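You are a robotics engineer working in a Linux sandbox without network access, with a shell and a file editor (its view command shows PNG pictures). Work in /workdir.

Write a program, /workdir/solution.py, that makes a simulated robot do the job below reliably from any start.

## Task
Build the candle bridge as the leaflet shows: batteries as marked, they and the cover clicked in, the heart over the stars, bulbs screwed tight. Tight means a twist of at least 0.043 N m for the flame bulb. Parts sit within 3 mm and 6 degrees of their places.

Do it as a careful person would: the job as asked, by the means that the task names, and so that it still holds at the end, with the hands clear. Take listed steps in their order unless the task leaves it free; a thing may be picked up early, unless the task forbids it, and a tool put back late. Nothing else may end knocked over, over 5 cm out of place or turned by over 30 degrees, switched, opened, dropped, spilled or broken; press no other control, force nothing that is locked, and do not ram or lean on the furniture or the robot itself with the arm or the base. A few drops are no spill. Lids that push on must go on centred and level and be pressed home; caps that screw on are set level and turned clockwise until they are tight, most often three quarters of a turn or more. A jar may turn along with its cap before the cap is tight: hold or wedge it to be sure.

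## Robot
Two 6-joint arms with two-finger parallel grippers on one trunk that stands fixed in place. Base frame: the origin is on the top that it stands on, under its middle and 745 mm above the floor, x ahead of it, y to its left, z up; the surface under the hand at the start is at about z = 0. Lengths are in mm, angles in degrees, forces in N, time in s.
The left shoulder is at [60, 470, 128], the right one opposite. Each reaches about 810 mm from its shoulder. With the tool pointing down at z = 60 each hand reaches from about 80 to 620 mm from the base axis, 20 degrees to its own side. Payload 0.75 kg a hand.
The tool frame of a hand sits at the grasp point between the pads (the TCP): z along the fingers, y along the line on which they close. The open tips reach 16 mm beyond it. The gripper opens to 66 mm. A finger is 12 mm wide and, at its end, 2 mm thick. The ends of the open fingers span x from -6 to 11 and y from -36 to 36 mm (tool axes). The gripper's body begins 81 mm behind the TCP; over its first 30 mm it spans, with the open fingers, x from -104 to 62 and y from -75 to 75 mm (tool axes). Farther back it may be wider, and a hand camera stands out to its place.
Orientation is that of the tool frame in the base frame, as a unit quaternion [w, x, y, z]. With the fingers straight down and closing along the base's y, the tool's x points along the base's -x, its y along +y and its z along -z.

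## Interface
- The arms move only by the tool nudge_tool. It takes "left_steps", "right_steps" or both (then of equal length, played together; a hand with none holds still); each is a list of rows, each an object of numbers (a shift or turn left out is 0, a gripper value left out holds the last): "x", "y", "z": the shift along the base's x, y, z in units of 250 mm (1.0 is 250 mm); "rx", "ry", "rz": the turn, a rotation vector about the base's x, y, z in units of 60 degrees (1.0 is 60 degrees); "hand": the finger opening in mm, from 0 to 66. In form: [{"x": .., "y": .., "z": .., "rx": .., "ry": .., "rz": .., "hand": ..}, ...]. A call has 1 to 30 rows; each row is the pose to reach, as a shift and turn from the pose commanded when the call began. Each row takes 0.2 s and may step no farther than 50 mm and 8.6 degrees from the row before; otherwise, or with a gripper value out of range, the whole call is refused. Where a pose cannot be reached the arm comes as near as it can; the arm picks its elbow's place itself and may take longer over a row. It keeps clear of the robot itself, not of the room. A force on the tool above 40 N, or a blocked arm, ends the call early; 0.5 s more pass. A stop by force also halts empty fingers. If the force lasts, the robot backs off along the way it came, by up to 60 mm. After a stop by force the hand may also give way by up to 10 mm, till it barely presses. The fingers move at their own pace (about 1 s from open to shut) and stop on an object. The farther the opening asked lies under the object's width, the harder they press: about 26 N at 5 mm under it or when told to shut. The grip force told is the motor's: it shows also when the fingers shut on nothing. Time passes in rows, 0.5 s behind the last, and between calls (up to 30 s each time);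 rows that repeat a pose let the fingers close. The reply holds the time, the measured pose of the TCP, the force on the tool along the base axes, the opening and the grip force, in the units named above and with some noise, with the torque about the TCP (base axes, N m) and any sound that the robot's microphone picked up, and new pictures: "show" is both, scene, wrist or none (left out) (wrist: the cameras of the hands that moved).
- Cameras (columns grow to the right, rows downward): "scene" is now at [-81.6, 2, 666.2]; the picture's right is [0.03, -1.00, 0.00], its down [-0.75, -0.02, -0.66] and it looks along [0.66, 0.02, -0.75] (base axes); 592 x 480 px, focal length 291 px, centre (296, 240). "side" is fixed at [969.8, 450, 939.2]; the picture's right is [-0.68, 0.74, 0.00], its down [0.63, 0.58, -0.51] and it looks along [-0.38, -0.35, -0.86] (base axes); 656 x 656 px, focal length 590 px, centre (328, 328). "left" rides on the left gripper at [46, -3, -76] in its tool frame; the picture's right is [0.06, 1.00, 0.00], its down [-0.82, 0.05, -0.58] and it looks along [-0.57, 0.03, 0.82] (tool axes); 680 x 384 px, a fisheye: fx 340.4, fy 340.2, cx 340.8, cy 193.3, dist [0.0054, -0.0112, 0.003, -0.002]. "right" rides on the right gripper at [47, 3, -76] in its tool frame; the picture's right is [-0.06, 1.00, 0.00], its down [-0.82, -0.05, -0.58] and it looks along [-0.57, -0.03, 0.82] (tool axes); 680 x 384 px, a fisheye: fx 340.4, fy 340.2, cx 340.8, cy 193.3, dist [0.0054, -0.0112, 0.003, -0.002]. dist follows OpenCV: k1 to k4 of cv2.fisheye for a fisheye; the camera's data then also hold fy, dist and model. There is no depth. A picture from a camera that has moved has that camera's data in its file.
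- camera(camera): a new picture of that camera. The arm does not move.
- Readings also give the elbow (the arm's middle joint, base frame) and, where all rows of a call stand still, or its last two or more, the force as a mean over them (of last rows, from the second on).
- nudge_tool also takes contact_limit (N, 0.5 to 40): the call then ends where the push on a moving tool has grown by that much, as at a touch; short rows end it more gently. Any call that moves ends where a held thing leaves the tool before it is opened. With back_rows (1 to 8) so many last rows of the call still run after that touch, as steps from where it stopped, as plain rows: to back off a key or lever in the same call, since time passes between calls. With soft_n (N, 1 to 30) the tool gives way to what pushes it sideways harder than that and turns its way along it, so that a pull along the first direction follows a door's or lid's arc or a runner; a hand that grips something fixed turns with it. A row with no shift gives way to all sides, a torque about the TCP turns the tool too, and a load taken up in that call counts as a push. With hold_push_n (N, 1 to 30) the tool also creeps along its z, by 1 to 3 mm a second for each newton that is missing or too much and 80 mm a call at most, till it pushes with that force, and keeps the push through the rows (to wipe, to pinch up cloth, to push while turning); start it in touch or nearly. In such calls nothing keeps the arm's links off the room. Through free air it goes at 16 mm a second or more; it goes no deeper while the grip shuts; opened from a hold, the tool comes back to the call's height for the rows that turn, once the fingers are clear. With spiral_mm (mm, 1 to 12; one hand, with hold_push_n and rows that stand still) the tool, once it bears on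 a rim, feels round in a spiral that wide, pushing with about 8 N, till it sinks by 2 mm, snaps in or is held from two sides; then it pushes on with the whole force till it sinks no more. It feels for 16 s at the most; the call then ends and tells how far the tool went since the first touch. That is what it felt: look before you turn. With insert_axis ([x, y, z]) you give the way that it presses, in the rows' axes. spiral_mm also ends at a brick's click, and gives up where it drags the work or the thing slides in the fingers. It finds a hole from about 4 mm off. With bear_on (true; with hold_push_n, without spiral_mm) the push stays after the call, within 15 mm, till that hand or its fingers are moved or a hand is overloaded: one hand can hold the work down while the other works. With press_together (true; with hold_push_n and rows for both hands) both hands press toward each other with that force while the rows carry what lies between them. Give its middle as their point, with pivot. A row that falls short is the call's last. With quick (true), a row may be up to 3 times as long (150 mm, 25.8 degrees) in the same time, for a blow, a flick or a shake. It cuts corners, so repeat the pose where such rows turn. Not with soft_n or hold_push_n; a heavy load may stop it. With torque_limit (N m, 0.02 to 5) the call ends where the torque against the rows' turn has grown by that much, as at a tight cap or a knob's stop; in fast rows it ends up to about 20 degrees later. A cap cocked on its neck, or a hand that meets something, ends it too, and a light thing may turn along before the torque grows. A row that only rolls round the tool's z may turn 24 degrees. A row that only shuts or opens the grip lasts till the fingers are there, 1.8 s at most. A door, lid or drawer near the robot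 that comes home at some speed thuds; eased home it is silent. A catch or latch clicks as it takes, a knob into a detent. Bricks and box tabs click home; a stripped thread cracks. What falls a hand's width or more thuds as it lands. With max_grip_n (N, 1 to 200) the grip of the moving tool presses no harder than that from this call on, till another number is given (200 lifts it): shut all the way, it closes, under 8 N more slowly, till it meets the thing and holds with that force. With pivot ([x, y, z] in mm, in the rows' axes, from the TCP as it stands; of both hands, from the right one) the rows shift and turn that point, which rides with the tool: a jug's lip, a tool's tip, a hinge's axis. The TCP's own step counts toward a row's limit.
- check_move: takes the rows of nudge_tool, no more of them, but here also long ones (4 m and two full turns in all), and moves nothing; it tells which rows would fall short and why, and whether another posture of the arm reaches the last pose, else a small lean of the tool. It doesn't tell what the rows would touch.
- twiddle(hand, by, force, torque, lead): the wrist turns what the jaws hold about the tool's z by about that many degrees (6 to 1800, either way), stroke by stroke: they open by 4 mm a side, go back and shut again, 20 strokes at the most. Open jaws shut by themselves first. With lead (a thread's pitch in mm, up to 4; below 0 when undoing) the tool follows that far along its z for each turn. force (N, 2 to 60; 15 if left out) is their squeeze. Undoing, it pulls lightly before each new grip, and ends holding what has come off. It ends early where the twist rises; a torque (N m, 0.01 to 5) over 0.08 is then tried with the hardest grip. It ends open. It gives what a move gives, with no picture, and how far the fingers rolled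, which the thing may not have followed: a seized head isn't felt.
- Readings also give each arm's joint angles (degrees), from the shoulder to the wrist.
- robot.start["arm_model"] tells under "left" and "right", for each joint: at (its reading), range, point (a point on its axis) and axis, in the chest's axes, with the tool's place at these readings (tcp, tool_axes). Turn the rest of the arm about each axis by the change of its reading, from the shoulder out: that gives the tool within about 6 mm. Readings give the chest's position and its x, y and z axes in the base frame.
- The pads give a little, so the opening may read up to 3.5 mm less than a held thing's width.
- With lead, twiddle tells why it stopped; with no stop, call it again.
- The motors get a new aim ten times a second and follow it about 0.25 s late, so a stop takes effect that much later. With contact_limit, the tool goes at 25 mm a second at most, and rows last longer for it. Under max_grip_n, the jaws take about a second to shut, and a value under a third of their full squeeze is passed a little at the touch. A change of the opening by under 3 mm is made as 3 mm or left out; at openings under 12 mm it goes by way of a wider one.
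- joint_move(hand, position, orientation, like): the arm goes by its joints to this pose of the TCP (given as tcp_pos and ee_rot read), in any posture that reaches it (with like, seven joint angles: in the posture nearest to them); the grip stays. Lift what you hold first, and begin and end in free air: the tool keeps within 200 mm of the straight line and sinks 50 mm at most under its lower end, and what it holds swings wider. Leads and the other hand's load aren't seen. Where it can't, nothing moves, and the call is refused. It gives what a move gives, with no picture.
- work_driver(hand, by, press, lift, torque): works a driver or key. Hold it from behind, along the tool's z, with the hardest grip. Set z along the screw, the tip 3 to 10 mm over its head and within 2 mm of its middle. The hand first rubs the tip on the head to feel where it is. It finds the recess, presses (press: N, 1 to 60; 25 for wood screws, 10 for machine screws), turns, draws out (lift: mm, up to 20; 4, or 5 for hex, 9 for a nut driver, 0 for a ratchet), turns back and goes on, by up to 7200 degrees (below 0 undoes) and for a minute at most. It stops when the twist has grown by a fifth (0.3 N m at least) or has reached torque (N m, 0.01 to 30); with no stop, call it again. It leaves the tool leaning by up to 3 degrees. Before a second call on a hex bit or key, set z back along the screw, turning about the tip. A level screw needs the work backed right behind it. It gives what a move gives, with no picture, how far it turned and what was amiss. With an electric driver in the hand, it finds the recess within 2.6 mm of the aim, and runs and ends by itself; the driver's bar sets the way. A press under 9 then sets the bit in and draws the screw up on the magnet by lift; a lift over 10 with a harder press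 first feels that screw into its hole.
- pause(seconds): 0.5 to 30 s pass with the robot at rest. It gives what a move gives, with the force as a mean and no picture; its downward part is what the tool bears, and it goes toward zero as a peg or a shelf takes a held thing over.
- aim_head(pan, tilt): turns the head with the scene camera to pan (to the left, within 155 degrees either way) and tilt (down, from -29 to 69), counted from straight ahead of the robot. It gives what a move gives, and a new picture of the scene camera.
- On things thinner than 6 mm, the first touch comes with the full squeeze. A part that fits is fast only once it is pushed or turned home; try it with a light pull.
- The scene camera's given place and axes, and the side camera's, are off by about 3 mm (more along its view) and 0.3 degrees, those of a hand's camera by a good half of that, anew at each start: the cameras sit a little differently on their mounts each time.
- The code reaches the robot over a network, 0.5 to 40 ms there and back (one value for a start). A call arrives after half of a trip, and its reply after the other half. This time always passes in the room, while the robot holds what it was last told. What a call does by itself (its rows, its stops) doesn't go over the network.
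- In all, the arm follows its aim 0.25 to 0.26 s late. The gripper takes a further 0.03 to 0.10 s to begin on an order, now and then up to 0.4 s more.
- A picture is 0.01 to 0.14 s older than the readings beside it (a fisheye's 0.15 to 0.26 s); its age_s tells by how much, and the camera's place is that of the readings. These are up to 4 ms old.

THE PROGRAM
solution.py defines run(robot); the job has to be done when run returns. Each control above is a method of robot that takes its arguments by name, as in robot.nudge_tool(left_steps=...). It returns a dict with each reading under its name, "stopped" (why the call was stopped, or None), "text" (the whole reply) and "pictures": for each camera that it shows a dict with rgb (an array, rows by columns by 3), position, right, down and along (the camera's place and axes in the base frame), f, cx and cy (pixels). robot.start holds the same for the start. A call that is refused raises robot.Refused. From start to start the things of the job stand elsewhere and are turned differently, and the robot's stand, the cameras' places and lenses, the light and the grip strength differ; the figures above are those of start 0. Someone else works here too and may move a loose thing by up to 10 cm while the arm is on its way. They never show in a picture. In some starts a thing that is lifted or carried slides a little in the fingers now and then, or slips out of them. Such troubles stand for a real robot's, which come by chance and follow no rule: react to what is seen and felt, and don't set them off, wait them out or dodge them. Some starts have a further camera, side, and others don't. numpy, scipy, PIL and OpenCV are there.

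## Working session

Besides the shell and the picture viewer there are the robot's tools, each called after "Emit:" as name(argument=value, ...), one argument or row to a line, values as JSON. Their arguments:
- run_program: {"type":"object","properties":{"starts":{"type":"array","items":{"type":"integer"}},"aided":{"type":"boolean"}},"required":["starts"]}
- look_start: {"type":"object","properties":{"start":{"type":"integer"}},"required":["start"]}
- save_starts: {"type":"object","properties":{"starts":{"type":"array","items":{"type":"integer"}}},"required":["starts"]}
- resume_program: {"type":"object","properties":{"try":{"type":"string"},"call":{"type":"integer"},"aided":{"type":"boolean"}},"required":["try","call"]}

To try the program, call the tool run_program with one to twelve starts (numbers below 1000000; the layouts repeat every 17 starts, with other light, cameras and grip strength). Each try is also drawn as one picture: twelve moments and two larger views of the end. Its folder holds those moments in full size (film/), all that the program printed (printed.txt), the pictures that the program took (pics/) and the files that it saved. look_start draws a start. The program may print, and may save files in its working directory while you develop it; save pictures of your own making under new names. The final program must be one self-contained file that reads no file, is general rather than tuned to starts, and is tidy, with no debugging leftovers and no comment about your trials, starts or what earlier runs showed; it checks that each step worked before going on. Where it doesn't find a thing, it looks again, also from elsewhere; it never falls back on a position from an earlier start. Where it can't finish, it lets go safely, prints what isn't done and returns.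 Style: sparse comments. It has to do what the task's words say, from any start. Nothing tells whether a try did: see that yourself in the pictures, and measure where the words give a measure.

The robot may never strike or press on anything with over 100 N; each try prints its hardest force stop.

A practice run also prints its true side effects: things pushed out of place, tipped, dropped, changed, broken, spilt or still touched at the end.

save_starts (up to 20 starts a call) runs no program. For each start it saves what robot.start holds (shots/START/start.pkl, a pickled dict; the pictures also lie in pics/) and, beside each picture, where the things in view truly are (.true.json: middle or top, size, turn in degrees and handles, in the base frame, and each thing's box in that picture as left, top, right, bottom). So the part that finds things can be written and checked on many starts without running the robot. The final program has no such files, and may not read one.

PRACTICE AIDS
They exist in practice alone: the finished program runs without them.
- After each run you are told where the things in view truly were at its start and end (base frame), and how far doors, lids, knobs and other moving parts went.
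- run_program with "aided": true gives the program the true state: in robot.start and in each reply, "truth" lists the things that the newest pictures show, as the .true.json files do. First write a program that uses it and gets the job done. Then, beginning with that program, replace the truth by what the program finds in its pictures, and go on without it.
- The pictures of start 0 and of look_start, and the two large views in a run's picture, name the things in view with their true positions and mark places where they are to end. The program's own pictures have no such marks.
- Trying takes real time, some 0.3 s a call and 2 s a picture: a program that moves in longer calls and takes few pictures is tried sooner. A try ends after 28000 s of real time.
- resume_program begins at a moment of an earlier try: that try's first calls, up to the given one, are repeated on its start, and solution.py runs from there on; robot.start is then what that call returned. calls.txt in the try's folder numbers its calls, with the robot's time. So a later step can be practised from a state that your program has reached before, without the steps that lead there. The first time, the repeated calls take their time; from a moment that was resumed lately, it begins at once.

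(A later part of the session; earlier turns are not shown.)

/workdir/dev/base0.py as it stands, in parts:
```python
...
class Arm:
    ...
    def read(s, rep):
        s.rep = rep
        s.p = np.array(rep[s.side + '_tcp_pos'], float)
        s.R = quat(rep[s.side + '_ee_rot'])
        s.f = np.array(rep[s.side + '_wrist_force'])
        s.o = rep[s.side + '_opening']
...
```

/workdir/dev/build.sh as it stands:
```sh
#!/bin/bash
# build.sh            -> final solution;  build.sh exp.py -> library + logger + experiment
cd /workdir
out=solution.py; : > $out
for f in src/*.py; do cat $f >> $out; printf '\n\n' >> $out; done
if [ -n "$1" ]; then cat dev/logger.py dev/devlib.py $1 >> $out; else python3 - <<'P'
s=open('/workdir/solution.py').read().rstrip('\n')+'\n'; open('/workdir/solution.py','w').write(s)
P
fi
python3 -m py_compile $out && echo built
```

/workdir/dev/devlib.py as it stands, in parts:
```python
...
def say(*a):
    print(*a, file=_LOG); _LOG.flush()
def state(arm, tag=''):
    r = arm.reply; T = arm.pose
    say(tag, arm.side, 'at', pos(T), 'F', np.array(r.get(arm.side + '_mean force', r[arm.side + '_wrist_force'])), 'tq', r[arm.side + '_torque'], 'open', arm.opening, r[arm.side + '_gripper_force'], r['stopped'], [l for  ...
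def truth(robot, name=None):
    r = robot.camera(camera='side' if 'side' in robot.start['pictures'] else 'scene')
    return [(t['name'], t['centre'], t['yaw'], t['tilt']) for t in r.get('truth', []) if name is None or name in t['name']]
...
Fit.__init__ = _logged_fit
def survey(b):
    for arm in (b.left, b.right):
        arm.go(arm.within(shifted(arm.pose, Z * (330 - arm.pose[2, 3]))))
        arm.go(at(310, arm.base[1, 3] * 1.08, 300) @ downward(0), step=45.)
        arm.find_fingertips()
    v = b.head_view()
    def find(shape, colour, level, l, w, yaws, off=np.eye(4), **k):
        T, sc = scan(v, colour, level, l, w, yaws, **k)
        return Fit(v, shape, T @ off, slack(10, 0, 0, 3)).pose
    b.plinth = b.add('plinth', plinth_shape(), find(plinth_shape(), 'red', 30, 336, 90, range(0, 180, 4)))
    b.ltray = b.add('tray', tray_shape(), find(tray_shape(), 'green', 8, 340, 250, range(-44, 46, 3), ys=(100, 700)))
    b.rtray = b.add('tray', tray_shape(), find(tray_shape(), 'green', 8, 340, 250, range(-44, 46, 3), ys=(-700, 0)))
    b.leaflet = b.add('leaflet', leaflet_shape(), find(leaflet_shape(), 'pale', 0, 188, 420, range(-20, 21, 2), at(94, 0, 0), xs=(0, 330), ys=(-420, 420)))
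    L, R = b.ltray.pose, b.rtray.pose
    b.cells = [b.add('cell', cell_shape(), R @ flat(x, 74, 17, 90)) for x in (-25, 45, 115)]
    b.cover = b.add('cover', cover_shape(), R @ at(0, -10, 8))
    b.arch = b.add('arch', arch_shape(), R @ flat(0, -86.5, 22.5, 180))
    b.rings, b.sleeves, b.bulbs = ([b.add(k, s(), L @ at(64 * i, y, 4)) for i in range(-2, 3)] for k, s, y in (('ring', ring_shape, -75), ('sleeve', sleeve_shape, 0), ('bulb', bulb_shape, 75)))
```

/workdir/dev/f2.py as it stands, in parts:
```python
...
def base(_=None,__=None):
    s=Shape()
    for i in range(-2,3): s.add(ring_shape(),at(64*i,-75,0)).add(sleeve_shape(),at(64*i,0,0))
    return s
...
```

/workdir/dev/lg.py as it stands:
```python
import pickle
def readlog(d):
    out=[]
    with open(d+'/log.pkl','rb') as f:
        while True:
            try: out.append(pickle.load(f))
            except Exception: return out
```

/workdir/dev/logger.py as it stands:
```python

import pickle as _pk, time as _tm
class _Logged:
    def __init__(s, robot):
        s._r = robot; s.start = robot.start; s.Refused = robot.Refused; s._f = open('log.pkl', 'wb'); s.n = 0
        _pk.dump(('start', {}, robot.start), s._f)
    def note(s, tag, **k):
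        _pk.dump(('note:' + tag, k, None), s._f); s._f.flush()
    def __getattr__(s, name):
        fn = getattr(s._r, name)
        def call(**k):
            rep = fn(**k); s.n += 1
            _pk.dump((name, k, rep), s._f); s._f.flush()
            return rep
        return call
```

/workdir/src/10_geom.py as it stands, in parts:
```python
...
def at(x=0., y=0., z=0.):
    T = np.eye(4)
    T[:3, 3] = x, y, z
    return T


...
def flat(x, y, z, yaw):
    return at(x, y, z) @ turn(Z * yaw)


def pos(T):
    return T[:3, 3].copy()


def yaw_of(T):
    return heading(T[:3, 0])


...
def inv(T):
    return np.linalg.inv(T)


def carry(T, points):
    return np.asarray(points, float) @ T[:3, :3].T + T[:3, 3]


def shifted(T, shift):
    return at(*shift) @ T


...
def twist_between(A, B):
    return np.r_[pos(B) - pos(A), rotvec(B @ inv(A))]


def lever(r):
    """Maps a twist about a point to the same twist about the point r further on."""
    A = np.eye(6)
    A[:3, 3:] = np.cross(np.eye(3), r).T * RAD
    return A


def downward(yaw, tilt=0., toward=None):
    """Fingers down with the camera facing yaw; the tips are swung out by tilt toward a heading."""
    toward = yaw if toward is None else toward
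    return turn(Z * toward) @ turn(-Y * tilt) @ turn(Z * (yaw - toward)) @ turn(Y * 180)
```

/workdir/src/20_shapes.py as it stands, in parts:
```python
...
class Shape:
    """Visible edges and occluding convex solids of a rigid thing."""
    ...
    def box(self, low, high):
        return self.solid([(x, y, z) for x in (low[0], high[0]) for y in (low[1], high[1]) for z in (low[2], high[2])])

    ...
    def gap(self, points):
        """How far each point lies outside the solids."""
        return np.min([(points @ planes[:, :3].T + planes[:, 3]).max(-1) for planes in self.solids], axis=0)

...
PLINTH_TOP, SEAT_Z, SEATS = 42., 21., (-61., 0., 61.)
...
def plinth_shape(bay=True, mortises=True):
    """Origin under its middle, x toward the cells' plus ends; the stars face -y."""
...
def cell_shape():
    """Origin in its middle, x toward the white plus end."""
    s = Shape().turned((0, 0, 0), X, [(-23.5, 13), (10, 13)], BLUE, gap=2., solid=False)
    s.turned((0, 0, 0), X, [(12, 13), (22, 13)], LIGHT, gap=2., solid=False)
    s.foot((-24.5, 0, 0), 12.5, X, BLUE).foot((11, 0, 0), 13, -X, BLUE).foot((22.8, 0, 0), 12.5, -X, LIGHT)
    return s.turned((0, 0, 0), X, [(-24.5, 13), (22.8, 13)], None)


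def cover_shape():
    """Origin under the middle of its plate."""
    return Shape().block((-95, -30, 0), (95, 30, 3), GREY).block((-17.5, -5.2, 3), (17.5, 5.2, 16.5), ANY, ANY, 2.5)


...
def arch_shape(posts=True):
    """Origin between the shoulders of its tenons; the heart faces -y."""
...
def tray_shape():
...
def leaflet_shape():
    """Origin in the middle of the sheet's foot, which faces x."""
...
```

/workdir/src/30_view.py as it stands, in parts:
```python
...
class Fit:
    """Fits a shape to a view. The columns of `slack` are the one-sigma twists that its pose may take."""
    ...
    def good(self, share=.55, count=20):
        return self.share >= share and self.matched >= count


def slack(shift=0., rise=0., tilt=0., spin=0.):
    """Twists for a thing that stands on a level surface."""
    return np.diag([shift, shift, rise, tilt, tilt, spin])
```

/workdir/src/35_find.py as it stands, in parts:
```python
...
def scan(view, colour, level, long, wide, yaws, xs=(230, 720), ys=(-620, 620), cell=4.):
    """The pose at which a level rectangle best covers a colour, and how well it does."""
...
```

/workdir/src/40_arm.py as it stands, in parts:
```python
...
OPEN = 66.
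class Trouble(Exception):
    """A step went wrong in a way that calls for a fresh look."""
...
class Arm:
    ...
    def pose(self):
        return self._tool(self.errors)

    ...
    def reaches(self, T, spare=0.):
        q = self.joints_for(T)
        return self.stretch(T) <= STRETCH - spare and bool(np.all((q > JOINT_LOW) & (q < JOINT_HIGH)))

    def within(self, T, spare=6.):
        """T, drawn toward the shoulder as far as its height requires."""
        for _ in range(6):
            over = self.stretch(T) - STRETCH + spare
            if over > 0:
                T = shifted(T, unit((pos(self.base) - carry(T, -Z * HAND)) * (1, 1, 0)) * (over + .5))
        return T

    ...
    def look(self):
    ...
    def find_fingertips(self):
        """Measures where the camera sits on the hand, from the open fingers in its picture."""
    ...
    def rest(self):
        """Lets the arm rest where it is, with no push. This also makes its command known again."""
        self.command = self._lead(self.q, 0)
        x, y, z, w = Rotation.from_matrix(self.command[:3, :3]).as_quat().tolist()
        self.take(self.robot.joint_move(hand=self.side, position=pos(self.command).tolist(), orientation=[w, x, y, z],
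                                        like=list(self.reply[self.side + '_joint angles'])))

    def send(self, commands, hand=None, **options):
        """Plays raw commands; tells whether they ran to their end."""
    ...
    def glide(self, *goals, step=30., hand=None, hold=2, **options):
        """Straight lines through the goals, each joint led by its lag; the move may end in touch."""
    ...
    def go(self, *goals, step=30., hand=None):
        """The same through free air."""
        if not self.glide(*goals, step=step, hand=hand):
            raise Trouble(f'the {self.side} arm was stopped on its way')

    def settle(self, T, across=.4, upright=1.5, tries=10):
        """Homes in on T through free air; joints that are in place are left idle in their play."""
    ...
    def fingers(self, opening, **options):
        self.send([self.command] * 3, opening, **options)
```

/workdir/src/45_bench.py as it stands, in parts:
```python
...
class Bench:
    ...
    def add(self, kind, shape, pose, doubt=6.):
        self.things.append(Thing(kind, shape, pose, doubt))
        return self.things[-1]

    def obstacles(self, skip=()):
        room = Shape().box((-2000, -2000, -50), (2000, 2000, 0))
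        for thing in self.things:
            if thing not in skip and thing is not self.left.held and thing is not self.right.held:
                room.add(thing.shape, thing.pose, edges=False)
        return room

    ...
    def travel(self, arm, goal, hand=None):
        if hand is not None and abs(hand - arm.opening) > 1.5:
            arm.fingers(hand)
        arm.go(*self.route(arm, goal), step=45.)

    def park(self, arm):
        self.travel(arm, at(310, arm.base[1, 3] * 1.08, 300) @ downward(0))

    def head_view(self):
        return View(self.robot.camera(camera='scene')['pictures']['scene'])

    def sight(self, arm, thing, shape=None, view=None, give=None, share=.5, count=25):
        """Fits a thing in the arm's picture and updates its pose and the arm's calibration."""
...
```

View /workdir/start0/pics/000_side.png

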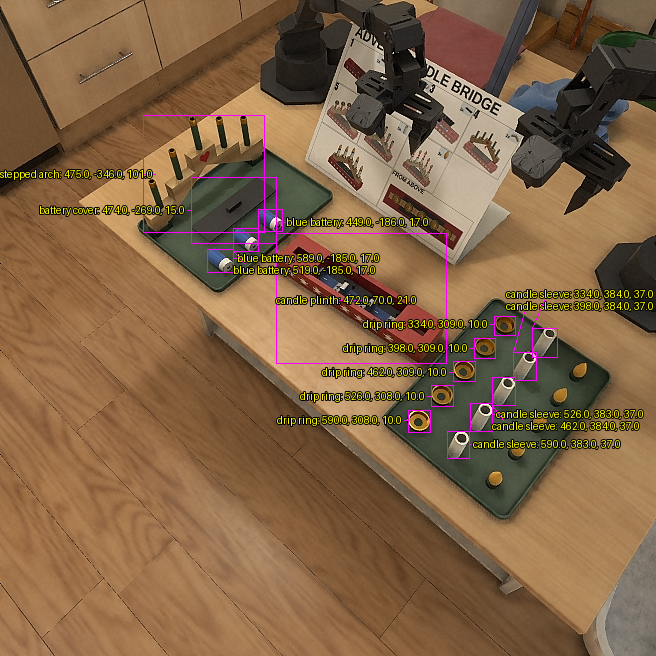

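```bash
cd /workdir; cat dev/f2.py; ls runs/004_start13 | head -50; cat dev/mont.py
```

```text
from tools import *
from c1 import MOUNT,handview
from scipy.interpolate import PchipInterpolator
def things(s):
    th={}
    for f in glob.glob(f'shots/{s}/pics/*.true.json'):
        for t in json.load(open(f))['things']: th[(t['name'],tuple(t['centre']))]=t
    return list(th.values())
def frame(s):
    r=np.array(sorted([t['centre'] for t in things(s) if t['name']=='drip ring'])); q=np.array(sorted([t['centre'] for t in things(s) if t['name']=='candle sleeve']))
    c=(r.mean(0)+q.mean(0))/2; yaw=heading(r[-1]-r[0]+q[-1]-q[0]); return flat(c[0],c[1],4,yaw)@at(0,37.5,0)
def base(_=None,__=None):
    s=Shape()
    for i in range(-2,3): s.add(ring_shape(),at(64*i,-75,0)).add(sleeve_shape(),at(64*i,0,0))
    return s
def views():
    out=[]
    for n in range(15,22):
        r=pickle.load(open(f'runs/004_start13/v{n}.pkl','rb')); out.append((handview(r['pictures']['left'],'left'),frame(13)))
    for s in (2,3,15):
        D=[d for d in pickle.load(open(f'tmp/cal_005_start{s}.pkl','rb')) if d[0]=='left' and d[1][1,3]>290]
        out+=[(handview(d[5],'left',d[6]['left_opening']),frame(s)) for d in D[:6]]
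    return out
if __name__=='__main__':
    V=views(); ims=[]
    for v,T in V[:7]:
        f=Fit(v,base(),T,np.zeros((6,0))); print(f.matched,f.seen,f.scatter); v.pose=f.camera
    for k in (2,3,4):
        v,T=V[k]
        for i in ((-2,) if k<4 else (-2,-1)):
            B=T@at(64*i,75,0); d=pos(B)-pos(v.pose); P=at(*pos(B))@turn(Z*(heading(d)-90))@turn(X*90)
            ims.append(rect_im(v,P,(-20,20),(-12,62),s=10,gamma=.55))
    v,T=V[5]; B=T@at(-128,-75,0); ims.append(rect_im(v,B@at(0,0,12),(-24,24),(-30,30),s=10,gamma=.55))
    v,T=V[6]; ims.append(rect_im(v,B@at(0,0,3),(-24,24),(-30,30),s=10,gamma=.55))
    sheet(ims,3)
calls.txt
f00.pkl
f00.png
f12.pkl
f12.png
f25.pkl
f25.png
f40.pkl
f40.png
film
film.png
pics
printed.txt
solution.py
steps.pkl
v00.pkl
v00.png
v01.pkl
v01.png
v02.pkl
v02.png
v03.pkl
v03.png
v04.pkl
v04.png
v05.pkl
v05.png
v06.pkl
v06.png
v07.pkl
v07.png
v08.pkl
v08.png
v09.pkl
v09.png
v10.pkl
v10.png
v11.pkl
v11.png
v12.pkl
v12.png
v13.pkl
v13.png
v14.pkl
v14.png
v15.pkl
v15.png
v16.pkl
v16.png
v17.pkl
import sys,cv2,numpy as np
# usage: mont.py out cols scale files...
out,cols,sc=sys.argv[1],int(sys.argv[2]),float(sys.argv[3])
ims=[]
for f in sys.argv[4:]:
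    crop=None
    if ':' in f: f,c=f.split(':'); crop=[int(v) for v in c.split(',')]
    im=cv2.imread(f)
    if crop: im=im[crop[1]:crop[3],crop[0]:crop[2]]
    im=cv2.resize(im,None,fx=sc,fy=sc,interpolation=cv2.INTER_CUBIC if sc>1 else cv2.INTER_AREA)
    cv2.putText(im,f.split('/')[-1][:-4],(3,12),0,0.45,(0,255,0),1)
    ims.append(im)
H=max(i.shape[0] for i in ims);W=max(i.shape[1] for i in ims)
ims=[cv2.copyMakeBorder(i,0,H-i.shape[0],0,W-i.shape[1],0) for i in ims]
while len(ims)%cols: ims.append(ims[0]*0)
cv2.imwrite(out,np.vstack([np.hstack(ims[i:i+cols]) for i in range(0,len(ims),cols)]))
```

```bash
cd /workdir; cat > src/50_job.py <<'E'
# ---------------------------------------------------------------- the job

def up(T, height):
    return shifted(T, Z * height)


class Job(Bench):
    def survey(self):
        for arm in (self.left, self.right):
            arm.go(arm.within(up(arm.pose, 330 - arm.pose[2, 3])))
            arm.go(at(310, arm.base[1, 3] * 1.08, 300) @ downward(0), step=45.)
            arm.find_fingertips()
        v = self.head_view()

        def find(shape, colour, level, long, wide, yaws, off=np.eye(4), **k):
            T, _ = scan(v, colour, level, long, wide, yaws, **k)
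            return Fit(v, shape, T @ off, slack(10, 0, 0, 3)).pose
        self.plinth = self.add('plinth', plinth_shape(), find(plinth_shape(), 'red', 30, 336, 90, range(0, 180, 4)))
        self.ltray = self.add('tray', tray_shape(), find(tray_shape(), 'green', 8, 340, 250, range(-44, 46, 3), ys=(100, 700)))
        self.rtray = self.add('tray', tray_shape(), find(tray_shape(), 'green', 8, 340, 250, range(-44, 46, 3), ys=(-700, 0)))
        self.leaflet = self.add('leaflet', leaflet_shape(), find(leaflet_shape(), 'pale', 0, 188, 420, range(-20, 21, 2), at(94, 0, 0), xs=(0, 330), ys=(-420, 420)))
        L, R = self.ltray.pose, self.rtray.pose
        self.cells = [self.add('cell', cell_shape(), R @ flat(x, 74, 17, 90)) for x in (-25, 45, 115)]
        self.cover = self.add('cover', cover_shape(), R @ at(0, -10, 8))
        self.arch = self.add('arch', arch_shape(), R @ flat(0, -86.5, 22.5, 180))
        self.rings, self.sleeves, self.bulbs = ([self.add(k, s(), L @ at(64 * i, y, 4)) for i in range(-2, 3)] for k, s, y in (('ring', ring_shape, -75), ('sleeve', sleeve_shape, 0), ('bulb', bulb_shape, 75)))

    # ---- handling

    def least_tilt(self, arm, poses, tilts=range(0, 42, 2), spare=16.):
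        """The first tilt at which the arm reaches all of poses(tilt) with ease."""
        for ease in (spare, 4.):
            for tilt in tilts:
                if all(arm.reaches(T, ease) for T in poses(tilt)):
                    return tilt
        raise Trouble(f'out of reach of the {arm.side} arm')

    def need(self, arm, thing, **options):
        fit = self.sight(arm, thing, **options)
        if fit is None:
            raise Trouble(f'the {thing.kind} is not in sight')
        return fit

    def grasp(self, arm, thing, hold, opening, width, above, squeeze=200, weight=0.):
        """Takes a thing; hold() gives the tool's pose for it as it was last seen."""
        self.travel(arm, arm.within(up(hold(), above + 45)), hand=OPEN)
        self.need(arm, thing)
        arm.go(up(hold(), above), step=20.)
        self.need(arm, thing)
        arm.fingers(opening)
        arm.settle(up(hold(), above), 1., 3.)
        arm.go(up(hold(), 4), step=12.)
        arm.settle(hold(), .6, 1.2, tries=6)
        arm.fingers(0, max_grip_n=squeeze)
        if not width - 4.5 < arm.opening < width + 2:
            raise Trouble(f'missed the {thing.kind}')
        grip = inv(arm.pose) @ thing.pose
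        planned = inv(hold()) @ thing.pose
        grip[1, 3] = planned[1, 3]
        arm.held, arm.grip, arm.weight = thing, grip, weight

    def inspect(self, arm, view=None, shape=None, share=.5, count=20):
        """Measures how the held thing sits in the fingers."""
        view = view or arm.look()
        T = arm.pose
        give = lever(pos(T @ arm.grip) - pos(T)) @ np.kron(np.eye(2), T[:3, :3]) @ np.diag([2, .5, 2, 1.5, 3, 1.5])
        fit = Fit(view, shape or arm.held.shape, T @ arm.grip, give, camera=False)
        if not fit.good(share, count):
            raise Trouble(f'the {arm.held.kind} is not in the fingers')
        arm.grip = inv(T) @ fit.pose
        view.blocker.add(arm.held.shape, inv(view.pose) @ fit.pose, edges=False)
        return view

    def release(self, arm, opening):
        arm.held.pose = arm.pose @ arm.grip
        arm.held, arm.weight = None, 0.
        arm.fingers(opening)

    # ---- the plinth

    def berth(self, side):
        """The plinth's pose along the leaflet's foot, as far toward one arm as there is room."""
        room = self.obstacles(skip=[self.plinth], table=False)
        rim = np.array([(x, y, z) for x in np.linspace(-168, 168, 29) for y in np.linspace(-38, 38, 7) for z in (1, 12)])
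        T = self.leaflet.pose @ flat(38 + 13, 0, 0, 90)
        T = T @ at(x=(self.ltray.pose[1, 3] + self.rtray.pose[1, 3]) / 2 - T[1, 3])
        for _ in range(100):
            if room.gap(carry(T @ at(x=side * 2), rim)).min() < 11:
                break
            T = T @ at(x=side * 2)
        return T

    def carry_plinth(self):
        arm, plinth, goal = self.left, self.plinth, self.berth(-1)

        def handle(pose, tilt):
            return pose @ at(0, -33.1, 35) @ downward(180, tilt) @ at(-2.5)
        tilt = self.least_tilt(arm, lambda t: [up(handle(T, t), 35) for T in (plinth.pose, goal)])
        self.grasp(arm, plinth, lambda: handle(plinth.pose, tilt), 26, 9.8, 35, weight=4.5)
        arm.go(up(arm.pose, 16), step=6.)
        self.note('lifted', arm)
        self.inspect(arm)
        arm.go(up(handle(goal, tilt), 16), step=12.)
        self.note('moved', arm)
        self.inspect(arm)
        arm.glide(handle(goal, tilt), step=6.)
        self.note('down', arm)
        self.release(arm, 26)
        arm.go(up(arm.pose, 45), step=15.)
        plinth.pose, plinth.doubt = goal, 6.
        arm.fingers(OPEN)
        self.need(arm, plinth)
        self.park(arm)

    # ---- batteries

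    def fit_cell(self, cell, seat):
        arm, plinth = self.right, self.plinth

        def handle(pose, tilt):
            return flat(*pos(pose), yaw_of(pose)) @ downward(0, tilt) @ at(-2.5, 0, -11)

        def place():
            return plinth.pose @ at(seat, 0, SEAT_Z)
        tilt = self.least_tilt(arm, lambda t: [up(handle(place(), t), 45)])
        self.grasp(arm, cell, lambda: handle(cell.pose, tilt), 42, 26, 40, weight=.7)
        arm.go(up(arm.pose, 45), step=15.)
        self.inspect(arm)
        self.travel(arm, arm.within(up(place() @ inv(arm.grip), 75)))
        self.need(arm, plinth, view=self.inspect(arm))
        arm.go(up(place() @ inv(arm.grip), 40), step=15.)
        self.need(arm, plinth, view=self.inspect(arm))
        arm.settle(up(place() @ inv(arm.grip), 30))
        goal = place() @ inv(arm.grip)
        for h in (24, 20, 16, 12, 8, 4):
            arm.glide(up(goal, h), step=3.)
            self.note(f'h {h} miss {twist_between(goal, arm.pose)}', arm)
            arm.look()
            if arm.pose[2, 3] > goal[2, 3] + h + 5:
                break
        arm.rest()
        self.release(arm, 31)
        self.note('released', arm)
        arm.go(up(arm.pose, 35), step=10.)
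        arm.look()
        arm.fingers(0)
        tip = place() @ at(z=13) @ downward(0, tilt) @ at(-2.5, 0, -17)
        arm.go(up(tip, 22), step=10.)
        arm.settle(up(tip, 22), .8, 3)
        for n in (6, 12, 18, 25):
            arm.send([arm.command] * 10, hold_push_n=n)
            self.note(f'push {n} miss {twist_between(tip, arm.pose)}', arm)
        arm.rest()
        arm.go(up(tip, 50), step=10.)
        arm.fingers(OPEN)
        arm.look()
        cell.pose = place()
E
python3 - <<'E'
s=open('/workdir/src/45_bench.py').read()
s=s.replace('''    def obstacles(self, skip=()):
        room = Shape().box((-2000, -2000, -50), (2000, 2000, 0))
''','''    def obstacles(self, skip=(), table=True):
        room = Shape().box((-2000, -2000, -50), (2000, 2000, 0)) if table else Shape()
''')
open('/workdir/src/45_bench.py','w').write(s)
s=open('/workdir/dev/devlib.py').read()
s=s[:s.index('def survey(b)')]+'''
def _note(self, tag, arm=None):
    if arm: state(arm, tag)
    else: say(tag)
    if _AIDED[0]: say('      truth', [t for t in truth(self.robot) if t[0] in _WATCH])
Job.note = _note
_AIDED = [False]; _WATCH = set()
def save(job, name):
    r = job.robot; job.robot = job.left.robot = job.right.robot = None
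    pickle.dump(job.__dict__ | {'left': job.left.__dict__, 'right': job.right.__dict__, 'things': job.things}, open(name + '.ckpt', 'wb')) if False else _dump(job, name)
    job.robot = job.left.robot = job.right.robot = r
    say('CHECKPOINT', name, 'calls', r.n, 't', max(job.left.reply['t'], job.right.reply['t']))
class _P(pickle.Pickler):
    def persistent_id(self, o):
        return o.__name__ if isinstance(o, type) and o.__name__ in ('Job', 'Arm', 'Thing', 'Shape') else None
    def reducer_override(self, o):
        if type(o).__name__ in ('Job', 'Arm', 'Thing', 'Shape'): return (__import__('copyreg')._reconstructor, (type(o), object, None), o.__dict__)
        return NotImplemented
class _U(pickle.Unpickler):
    def persistent_load(self, n): return globals()[n]
def _dump(job, name):
    with open(name + '.ckpt', 'wb') as f: _P(f).dump(job)
def load(robot, path):
    job = _U(open('/workdir/runs/' + path + '.ckpt', 'rb')).load(); job.robot = job.left.robot = job.right.robot = robot
    return job
def begin(robot):
    _AIDED[0] = 'truth' in robot.start
    return _Logged(robot)
'''
s=s.replace("pickle.dump(job.__dict__ | {'left': job.left.__dict__, 'right': job.right.__dict__, 'things': job.things}, open(name + '.ckpt', 'wb')) if False else _dump(job, name)","_dump(job, name)")
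open('/workdir/dev/devlib.py','w').write(s)
E
cat > dev/x3.py <<'E'
def run(robot):
    j = Job(begin(robot)); j.survey(); save(j, 'survey')
    _WATCH.add('candle plinth'); j.carry_plinth(); j.note('parked %s %s' % (pos(j.plinth.pose), yaw_of(j.plinth.pose))); save(j, 'plinth')
    _WATCH.add('blue battery'); j.fit_cell(j.cells[0], 61); j.note('done')
E
dev/build.sh dev/x3.py
```

```text
built
```

Emit:
run_program(
  starts=[0],
  aided=true,
)

```text
start 0: the program ran to its end; ended at 125 s after 101 calls; force stops 0; side effects: none; picture: runs/011_start0/film.png
truly, at the start (base frame, mm): candle plinth middle [472.0, 70.0, 21.0], turned 94.0 degrees; stepped arch middle [475.0, -346.0, 101.0], turned -179.0 degrees; drip ring middle [590.0, 308.0, 10.0], turned 90.0 degrees; candle sleeve middle [590.0, 383.0, 37.0], turned 90.0 degrees; drip ring middle [526.0, 308.0, 10.0], turned 90.0 degrees; candle sleeve middle [526.0, 383.0, 37.0], turned 90.0 degrees; drip ring middle [462.0, 309.0, 10.0], turned 90.0 degrees; candle sleeve middle [462.0, 384.0, 37.0], turned 90.0 degrees; drip ring middle [398.0, 309.0, 10.0], turned 90.0 degrees; candle sleeve middle [398.0, 384.0, 37.0], turned 90.0 degrees; drip ring middle [334.0, 309.0, 10.0], turned 90.0 degrees; candle sleeve middle [334.0, 384.0, 37.0], turned 90.0 degrees; blue battery middle [589.0, -185.0, 17.0], turned 91.0 degrees; blue battery middle [519.0, -185.0, 17.0], turned 91.0 degrees; blue battery middle [449.0, -186.0, 17.0], turned 91.0 degrees; battery cover middle [474.0, -269.0, 15.0], turned -179.0 degrees
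truly, at the end (base frame, mm): candle plinth middle [328.0, 67.0, 21.0], turned 86.0 degrees; stepped arch middle [475.0, -346.0, 101.0], turned -179.0 degrees; drip ring middle [590.0, 308.0, 10.0], turned 90.0 degrees; candle sleeve middle [590.0, 383.0, 37.0], turned 90.0 degrees; drip ring middle [526.0, 308.0, 10.0], turned 90.0 degrees; candle sleeve middle [526.0, 383.0, 37.0], turned 90.0 degrees; drip ring middle [462.0, 309.0, 10.0], turned 90.0 degrees; candle sleeve middle [462.0, 384.0, 37.0], turned 90.0 degrees; drip ring middle [398.0, 309.0, 10.0], turned 90.0 degrees; candle sleeve middle [398.0, 384.0, 37.0], turned 90.0 degrees; drip ring middle [334.0, 309.0, 10.0], turned 90.0 degrees; candle sleeve middle [334.0, 384.0, 37.0], turned 90.0 degrees; blue battery middle [589.0, -185.0, 17.0], turned 91.0 degrees; blue battery middle [519.0, -185.0, 17.0], turned 91.0 degrees; blue battery middle [331.0, 128.0, 24.0], turned 87.0 degrees; battery cover middle [474.0, -269.0, 15.0], turned -179.0 degrees
```

```bash
cd /workdir; cut -c1-330 runs/011_start0/notes.txt
```

```text
   fit 1 find_fingertips<survey 92/98 sc 0.30 moved [0. 0. 0. 0. 0. 0.] cam [-1.  -1.7  3.6 -0.   0.   0.1]
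   fit 2 find_fingertips<survey 97/98 sc 0.24 moved [0. 0. 0. 0. 0. 0.] cam [-2.4  0.2 -1.1 -0.   0.   0.1]
   fit 3 find<survey 363/423 sc 0.36 moved [ 4.7 -1.9  0.   0.   0.   2.2] cam [ 0.  0.  0.  0. -0. -0.]
   fit 4 find<survey 113/120 sc 0.16 moved [-1.4 -2.8  0.   0.   0.  -1. ] cam [ 0.  0.  0.  0. -0. -0.]
   fit 5 find<survey 128/170 sc 0.26 moved [-3.5  2.2  0.   0.   0.  -0.4] cam [ 0.  0.  0.  0. -0. -0.]
   fit 6 find<survey 93/94 sc 0.26 moved [0.1 2.3 0.  0.  0.  0.5] cam [ 0.  0.  0.  0. -0. -0.]
CHECKPOINT survey calls 9 t 11.9
   fit 7 sight<need 189/197 sc 0.30 moved [ 3.1 -4.2  0.   0.   0.   1.5] cam [ 2.6 -3.2  0.5 -0.7 -1.8 -3.5]
   fit 8 sight<need 186/195 sc 0.36 moved [ 0.3 -0.2 -0.   0.   0.  -0. ] cam [-0.1 -0.1  0.3 -0.1 -0.1 -0. ]
lifted left at [508.   66.7  47.8] F [  5.2  -4.8 -11.6] tq [-0.27, -0.35, 0.04] open 9.9 25.9 None []
      truth [('candle plinth', [473.0, 70.0, 33.0], 94.0, 1)]
   fit 9 inspect<carry_plinth 89/110 sc 0.43 moved [ 0.1 -0.4  0.2 -0.  -0.8  0.1] cam [ 0.  0.  0. -0. -0. -0.]
moved left at [356.8  42.2  49.3] F [ 11.  -13.1  -8.9] tq [-0.13, -0.12, 0.0] open 9.9 26.4 None []
      truth [('candle plinth', [323.0, 48.0, 35.0], 87.0, 0)]
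   fit 10 inspect<carry_plinth 90/110 sc 0.44 moved [-0.  -0.  -0.1 -0.1 -0.  -0. ] cam [ 0.  0.  0.  0. -0. -0.]
down left at [357.3  43.   37.4] F [ 0.8 -1.4  0. ] tq [0.45, -0.01, -0.1] open 9.9 26.4 None []
      truth [('candle plinth', [323.0, 49.0, 22.0], 86.0, 1)]
   fit 11 sight<need 187/197 sc 0.37 moved [ 0.9  0.4  0.   0.  -0.  -0.4] cam [-0.3  0.1 -0.2 -0.   0.   0.1]
parked [324.6  46.1   0. ] 88.12606129436125
      truth [('candle plinth', [323.0, 49.0, 21.0], 86.0, 0)]
CHECKPOINT plinth calls 32 t 49.0
   fit 12 sight<need 38/38 sc 0.30 moved [ 0.5  0.7  0.  -0.  -0.  -0.1] cam [-1.6  3.1  1.   1.8  0.8 -0.7]
   fit 13 sight<need 64/66 sc 0.32 moved [-0.   0.2 -0.  -0.  -0.  -0.1] cam [ 0.4 -0.8 -0.2  0.3  0.1  0.1]
   fit 14 inspect<fit_cell 25/41 sc 0.25 moved [ 0.2  1.2  0.1 -0.  -0.3  0.8] cam [ 0.  0.  0. -0.  0.  0.]
   fit 15 inspect<fit_cell 41/42 sc 0.39 moved [-0.2  0.  -0.   0.1  0.3 -0.9] cam [ 0.  0.  0.  0. -0.  0.]
   fit 16 sight<need 52/52 sc 0.26 moved [-1.9  2.6 -0.  -0.  -0.  -0.9] cam [ 5.7 -3.9  0.1 -0.2  0.2  1.1]
   fit 17 inspect<fit_cell 41/42 sc 0.35 moved [ 0.  -0.2  0.2 -0.3 -0.   0.1] cam [0. 0. 0. 0. 0. 0.]
   fit 18 sight<need 67/70 sc 0.31 moved [ 0.1  0.3  0.  -0.   0.  -0.1] cam [ 0.2 -0.1 -0.8  0.3 -0.1  0.1]
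h 24 miss [ 0.2 -1.5 20.3 -0.4 -0.1  0.1] right at [325.8 105.7  53.6] F [ -8.8 -18.1  -1.6] tq [0.23, -0.25, -0.04] open 24.6 26.1 None []
      truth [('candle plinth', [323.0, 49.0, 21.0], 86.0, 0), ('blue battery', [589.0, -185.0, 17.0], 91.0, 5), ('blue battery', [519.0, -185.0, 17.0], 91.0, 5), ('blue battery', [328.0, 109.0, 41.0], 86.0, 4)]
h 20 miss [ 1.3 -0.3 20.2 -0.1 -0.2 -0. ] right at [327.  107.   53.5] F [ -6.2 -12.5   0. ] tq [-0.24, 0.02, 0.04] open 24.6 25.9 None []
      truth [('candle plinth', [323.0, 49.0, 21.0], 86.0, 0), ('blue battery', [589.0, -185.0, 17.0], 91.0, 5), ('blue battery', [519.0, -185.0, 17.0], 91.0, 5), ('blue battery', [329.0, 110.0, 40.0], 86.0, 4)]
h 16 miss [ 0.4 -0.8 17.3 -0.1 -0.   0.2] right at [326.1 106.5  50.7] F [3.  5.2 0.7] tq [-0.04, -0.07, 0.0] open 24.6 25.8 None []
      truth [('candle plinth', [323.0, 49.0, 21.0], 86.0, 0), ('blue battery', [589.0, -185.0, 17.0], 91.0, 5), ('blue battery', [519.0, -185.0, 17.0], 91.0, 5), ('blue battery', [328.0, 110.0, 37.0], 86.0, 4)]
h 12 miss [ 0.9 -0.4 13.9  0.2 -0.2  0. ] right at [326.6 106.8  47.3] F [0.7 0.8 3.3] tq [-0.2, 0.2, 0.07] open 24.6 25.7 None []
      truth [('candle plinth', [323.0, 49.0, 21.0], 86.0, 0), ('blue battery', [589.0, -185.0, 17.0], 91.0, 5), ('blue battery', [519.0, -185.0, 17.0], 91.0, 5), ('blue battery', [328.0, 110.0, 34.0], 86.0, 4)]
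h 8 miss [ 0.3 -0.2  9.4  0.2 -0.2 -0.2] right at [326.  107.1  42.7] F [-1.3 -4.1  4.9] tq [-0.11, 0.01, 0.04] open 24.6 26.3 None []
      truth [('candle plinth', [324.0, 49.0, 21.0], 86.0, 0), ('blue battery', [589.0, -185.0, 17.0], 91.0, 5), ('blue battery', [519.0, -185.0, 17.0], 91.0, 5), ('blue battery', [328.0, 110.0, 29.0], 86.0, 4)]
h 4 miss [ 0.3 -0.1  9.2  0.2 -0.2 -0.2] right at [326.  107.2  42.5] F [-3.8 -7.9  6.7] tq [-0.18, 0.1, 0.04] open 24.6 26.3 None []
      truth [('candle plinth', [324.0, 49.0, 21.0], 86.0, 0), ('blue battery', [589.0, -185.0, 17.0], 91.0, 5), ('blue battery', [519.0, -185.0, 17.0], 91.0, 5), ('blue battery', [328.0, 110.0, 29.0], 86.0, 4)]
released right at [326.4 107.1  41.3] F [ 5.3 10.9 -0.4] tq [-0.23, 0.08, 0.05] open 30.6 0.0 None []
      truth [('candle plinth', [324.0, 49.0, 21.0], 86.0, 0), ('blue battery', [589.0, -185.0, 17.0], 91.0, 5), ('blue battery', [519.0, -185.0, 17.0], 91.0, 5), ('blue battery', [328.0, 110.0, 29.0], 86.0, 4)]
push 6 miss [ 4.9 10.6  9.2  1.1 -0.7 -0.1] right at [330.5 116.5  60. ] F [ -5.5 -12.   -0.1] tq [-0.26, 0.13, 0.04] open 0.0 20.4 None []
      truth [('candle plinth', [324.0, 49.0, 21.0], 86.0, 0), ('blue battery', [589.0, -185.0, 17.0], 91.0, 5), ('blue battery', [519.0, -185.0, 17.0], 91.0, 5), ('blue battery', [328.0, 110.0, 29.0], 86.0, 6)]
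push 12 miss [ 19.2  20.8 -10.5   1.9  -1.2  -1.2] right at [344.7 126.7  40.3] F [ -7.5 -19.8   7.3] tq [-0.19, -0.03, -0.08] open 0.0 20.2 None []
      truth [('candle plinth', [324.0, 52.0, 21.0], 86.0, 0), ('blue battery', [589.0, -185.0, 17.0], 91.0, 5), ('blue battery', [519.0, -185.0, 17.0], 91.0, 5), ('blue battery', [327.0, 113.0, 28.0], 89.0, 104)]
push 18 miss [ 20.   27.  -11.4   2.6  -1.6  -1. ] right at [345.5 132.9  39.4] F [ -8.9 -22.9  16.1] tq [0.03, -0.24, -0.19] open 0.0 20.2 None []
      truth [('candle plinth', [325.0, 58.0, 21.0], 87.0, 0), ('blue battery', [589.0, -185.0, 17.0], 91.0, 5), ('blue battery', [519.0, -185.0, 17.0], 91.0, 5), ('blue battery', [328.0, 119.0, 26.0], 89.0, 101)]
push 25 miss [ 21.9  36.9 -12.3   3.9  -2.1  -0.9] right at [347.5 142.8  38.5] F [ -9.8 -24.9  21. ] tq [-0.03, -0.24, -0.26] open 0.0 20.3 None []
      truth [('candle plinth', [328.0, 67.0, 21.0], 86.0, 0), ('blue battery', [589.0, -185.0, 17.0], 91.0, 5), ('blue battery', [519.0, -185.0, 17.0], 91.0, 5), ('blue battery', [331.0, 128.0, 24.0], 87.0, 94)]
done
      truth [('candle plinth', [328.0, 67.0, 21.0], 86.0, 0), ('blue battery', [589.0, -185.0, 17.0], 91.0, 5), ('blue battery', [519.0, -185.0, 17.0], 91.0, 5), ('blue battery', [331.0, 128.0, 24.0], 87.0, 93)]
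```

```bash
cd /workdir; cd runs/011_start0; ls pics | tail -30 | tr '\n' ' '; python3 ../../dev/mont.py ../../tmp/a.png 2 0.55 fit009.jpg fit013.jpg fit017.jpg fit018.jpg
```

```text
087_right.json 087_right.png 089_side.json 089_side.png 090_right.json 090_right.png 092_side.json 092_side.png 093_right.json 093_right.png 096_side.json 096_side.png 097_right.json 097_right.png 100_side.json 100_side.png 103_right.json 103_right.png 107_side.json 107_side.png 110_side.json 110_side.png 112_side.json 112_side.png 114_side.json 114_side.png 119_right.json 119_right.png 120_side.json 120_side.png 
```

View /workdir/tmp/a.png

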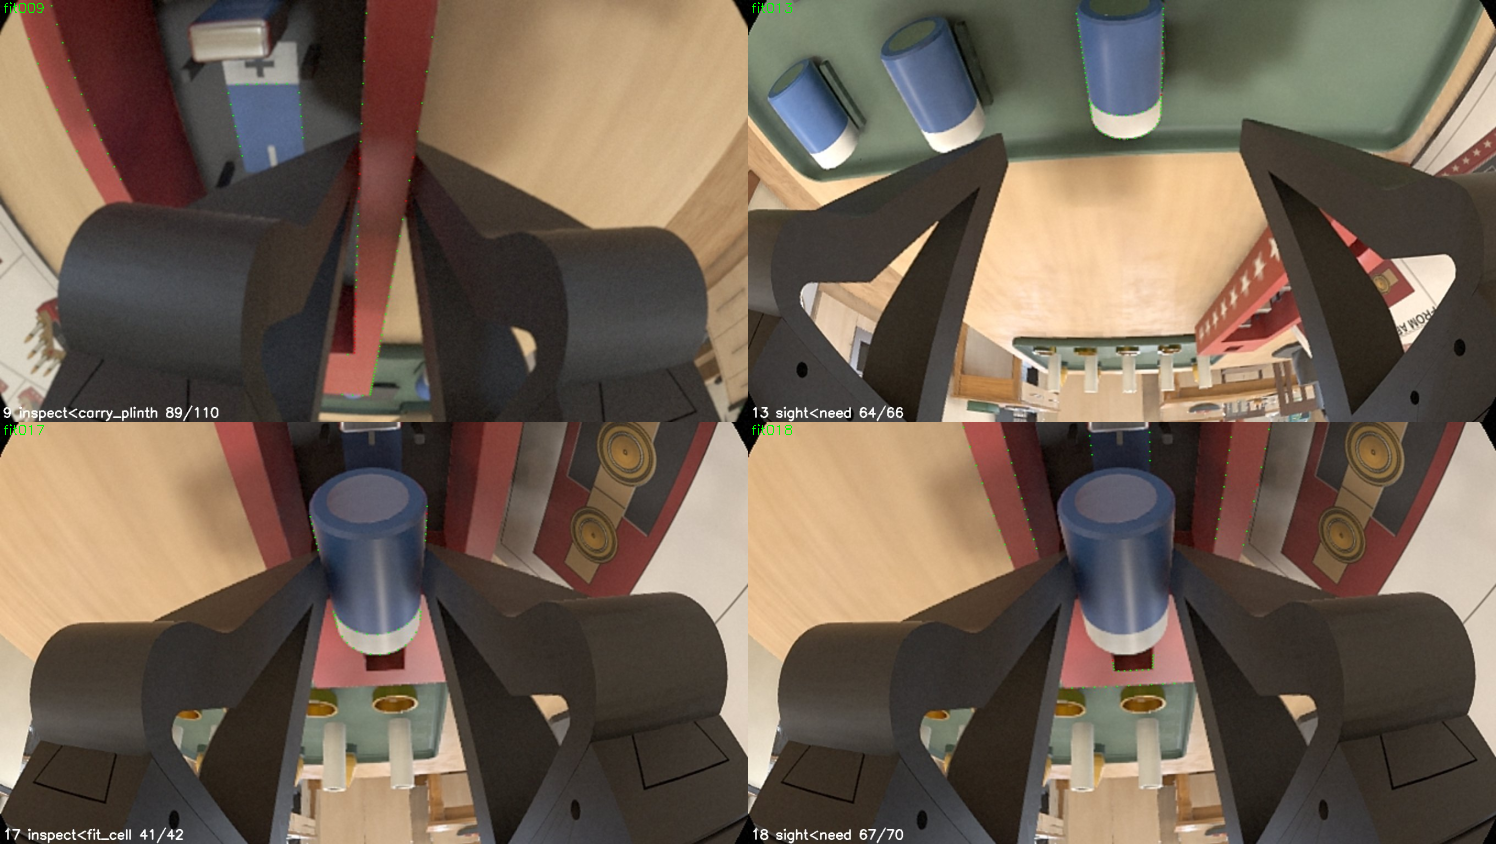

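```bash
cd /workdir; grep -n "" runs/011_start0/calls.txt | sed -n '60,101p' | cut -c1-150 | awk 'NR%1==0' | head -50; python3 - <<'E'
import sys; sys.path.insert(0,'/workdir/dev')
from lg import *
L=readlog('/workdir/runs/011_start0')
for n,k,r in L:
    if 'hold_push_n' in k: print([l for l in r['text'].split('\n') if not l.startswith(('left','right_','chest','head'))], [x for x in r if not x.startswith(('left','right'))])
E
python3 dev/mont.py tmp/a.png 2 1 runs/011_start0/pics/103_right.png runs/011_start0/pics/119_right.png
```

```text
60:60 88.5 s nudge_tool
61:61 89.6 s nudge_tool
62:62 90.7 s nudge_tool
63:63 91.8 s nudge_tool
64:64 93.6 s nudge_tool
65:65 93.6 s camera
66:66 93.6 s camera
67:67 95.0 s nudge_tool
68:68 95.0 s camera
69:69 95.0 s camera
70:70 96.6 s nudge_tool
71:71 96.6 s camera
72:72 96.6 s camera
73:73 98.2 s nudge_tool
74:74 98.2 s camera
75:75 98.2 s camera
76:76 100.0 s nudge_tool
77:77 100.0 s camera
78:78 100.0 s camera
79:79 101.5 s nudge_tool
80:80 101.6 s camera
81:81 101.6 s camera
82:82 102.4 s joint_move
83:83 103.7 s nudge_tool
84:84 103.7 s camera
85:85 105.8 s nudge_tool
86:86 105.9 s camera
87:87 107.4 s nudge_tool
88:88 108.7 s nudge_tool
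89:89 111.2 s nudge_tool
90:90 111.3 s camera
91:91 113.8 s nudge_tool
92:92 113.8 s camera
93:93 116.4 s nudge_tool
94:94 116.4 s camera
95:95 118.9 s nudge_tool
96:96 118.9 s camera
97:97 119.7 s joint_move
98:98 123.1 s nudge_tool
99:99 125.0 s nudge_tool
100:100 125.0 s camera
101:101 125.0 s camera
['t: 111.2', "right joints allow a turn about the tool's z of: [200.0, -150.0]", 'the right upper arm leant on something, up to 5 N'] ['stopped', 'text', 't', 'the right upper arm leant on something, up to 5 N', 'chest position', 'chest axes', 'head pan, tilt', 'truth', 'pictures']
['t: 113.8', "right joints allow a turn about the tool's z of: [200.0, -150.0]"] ['stopped', 'text', 't', 'chest position', 'chest axes', 'head pan, tilt', 'truth', 'pictures']
['t: 116.4', "right joints allow a turn about the tool's z of: [200.0, -150.0]"] ['stopped', 'text', 't', 'chest position', 'chest axes', 'head pan, tilt', 'truth', 'pictures']
['t: 118.9', "right joints allow a turn about the tool's z of: [190.0, -150.0]"] ['stopped', 'text', 't', 'chest position', 'chest axes', 'head pan, tilt', 'truth', 'pictures']
```

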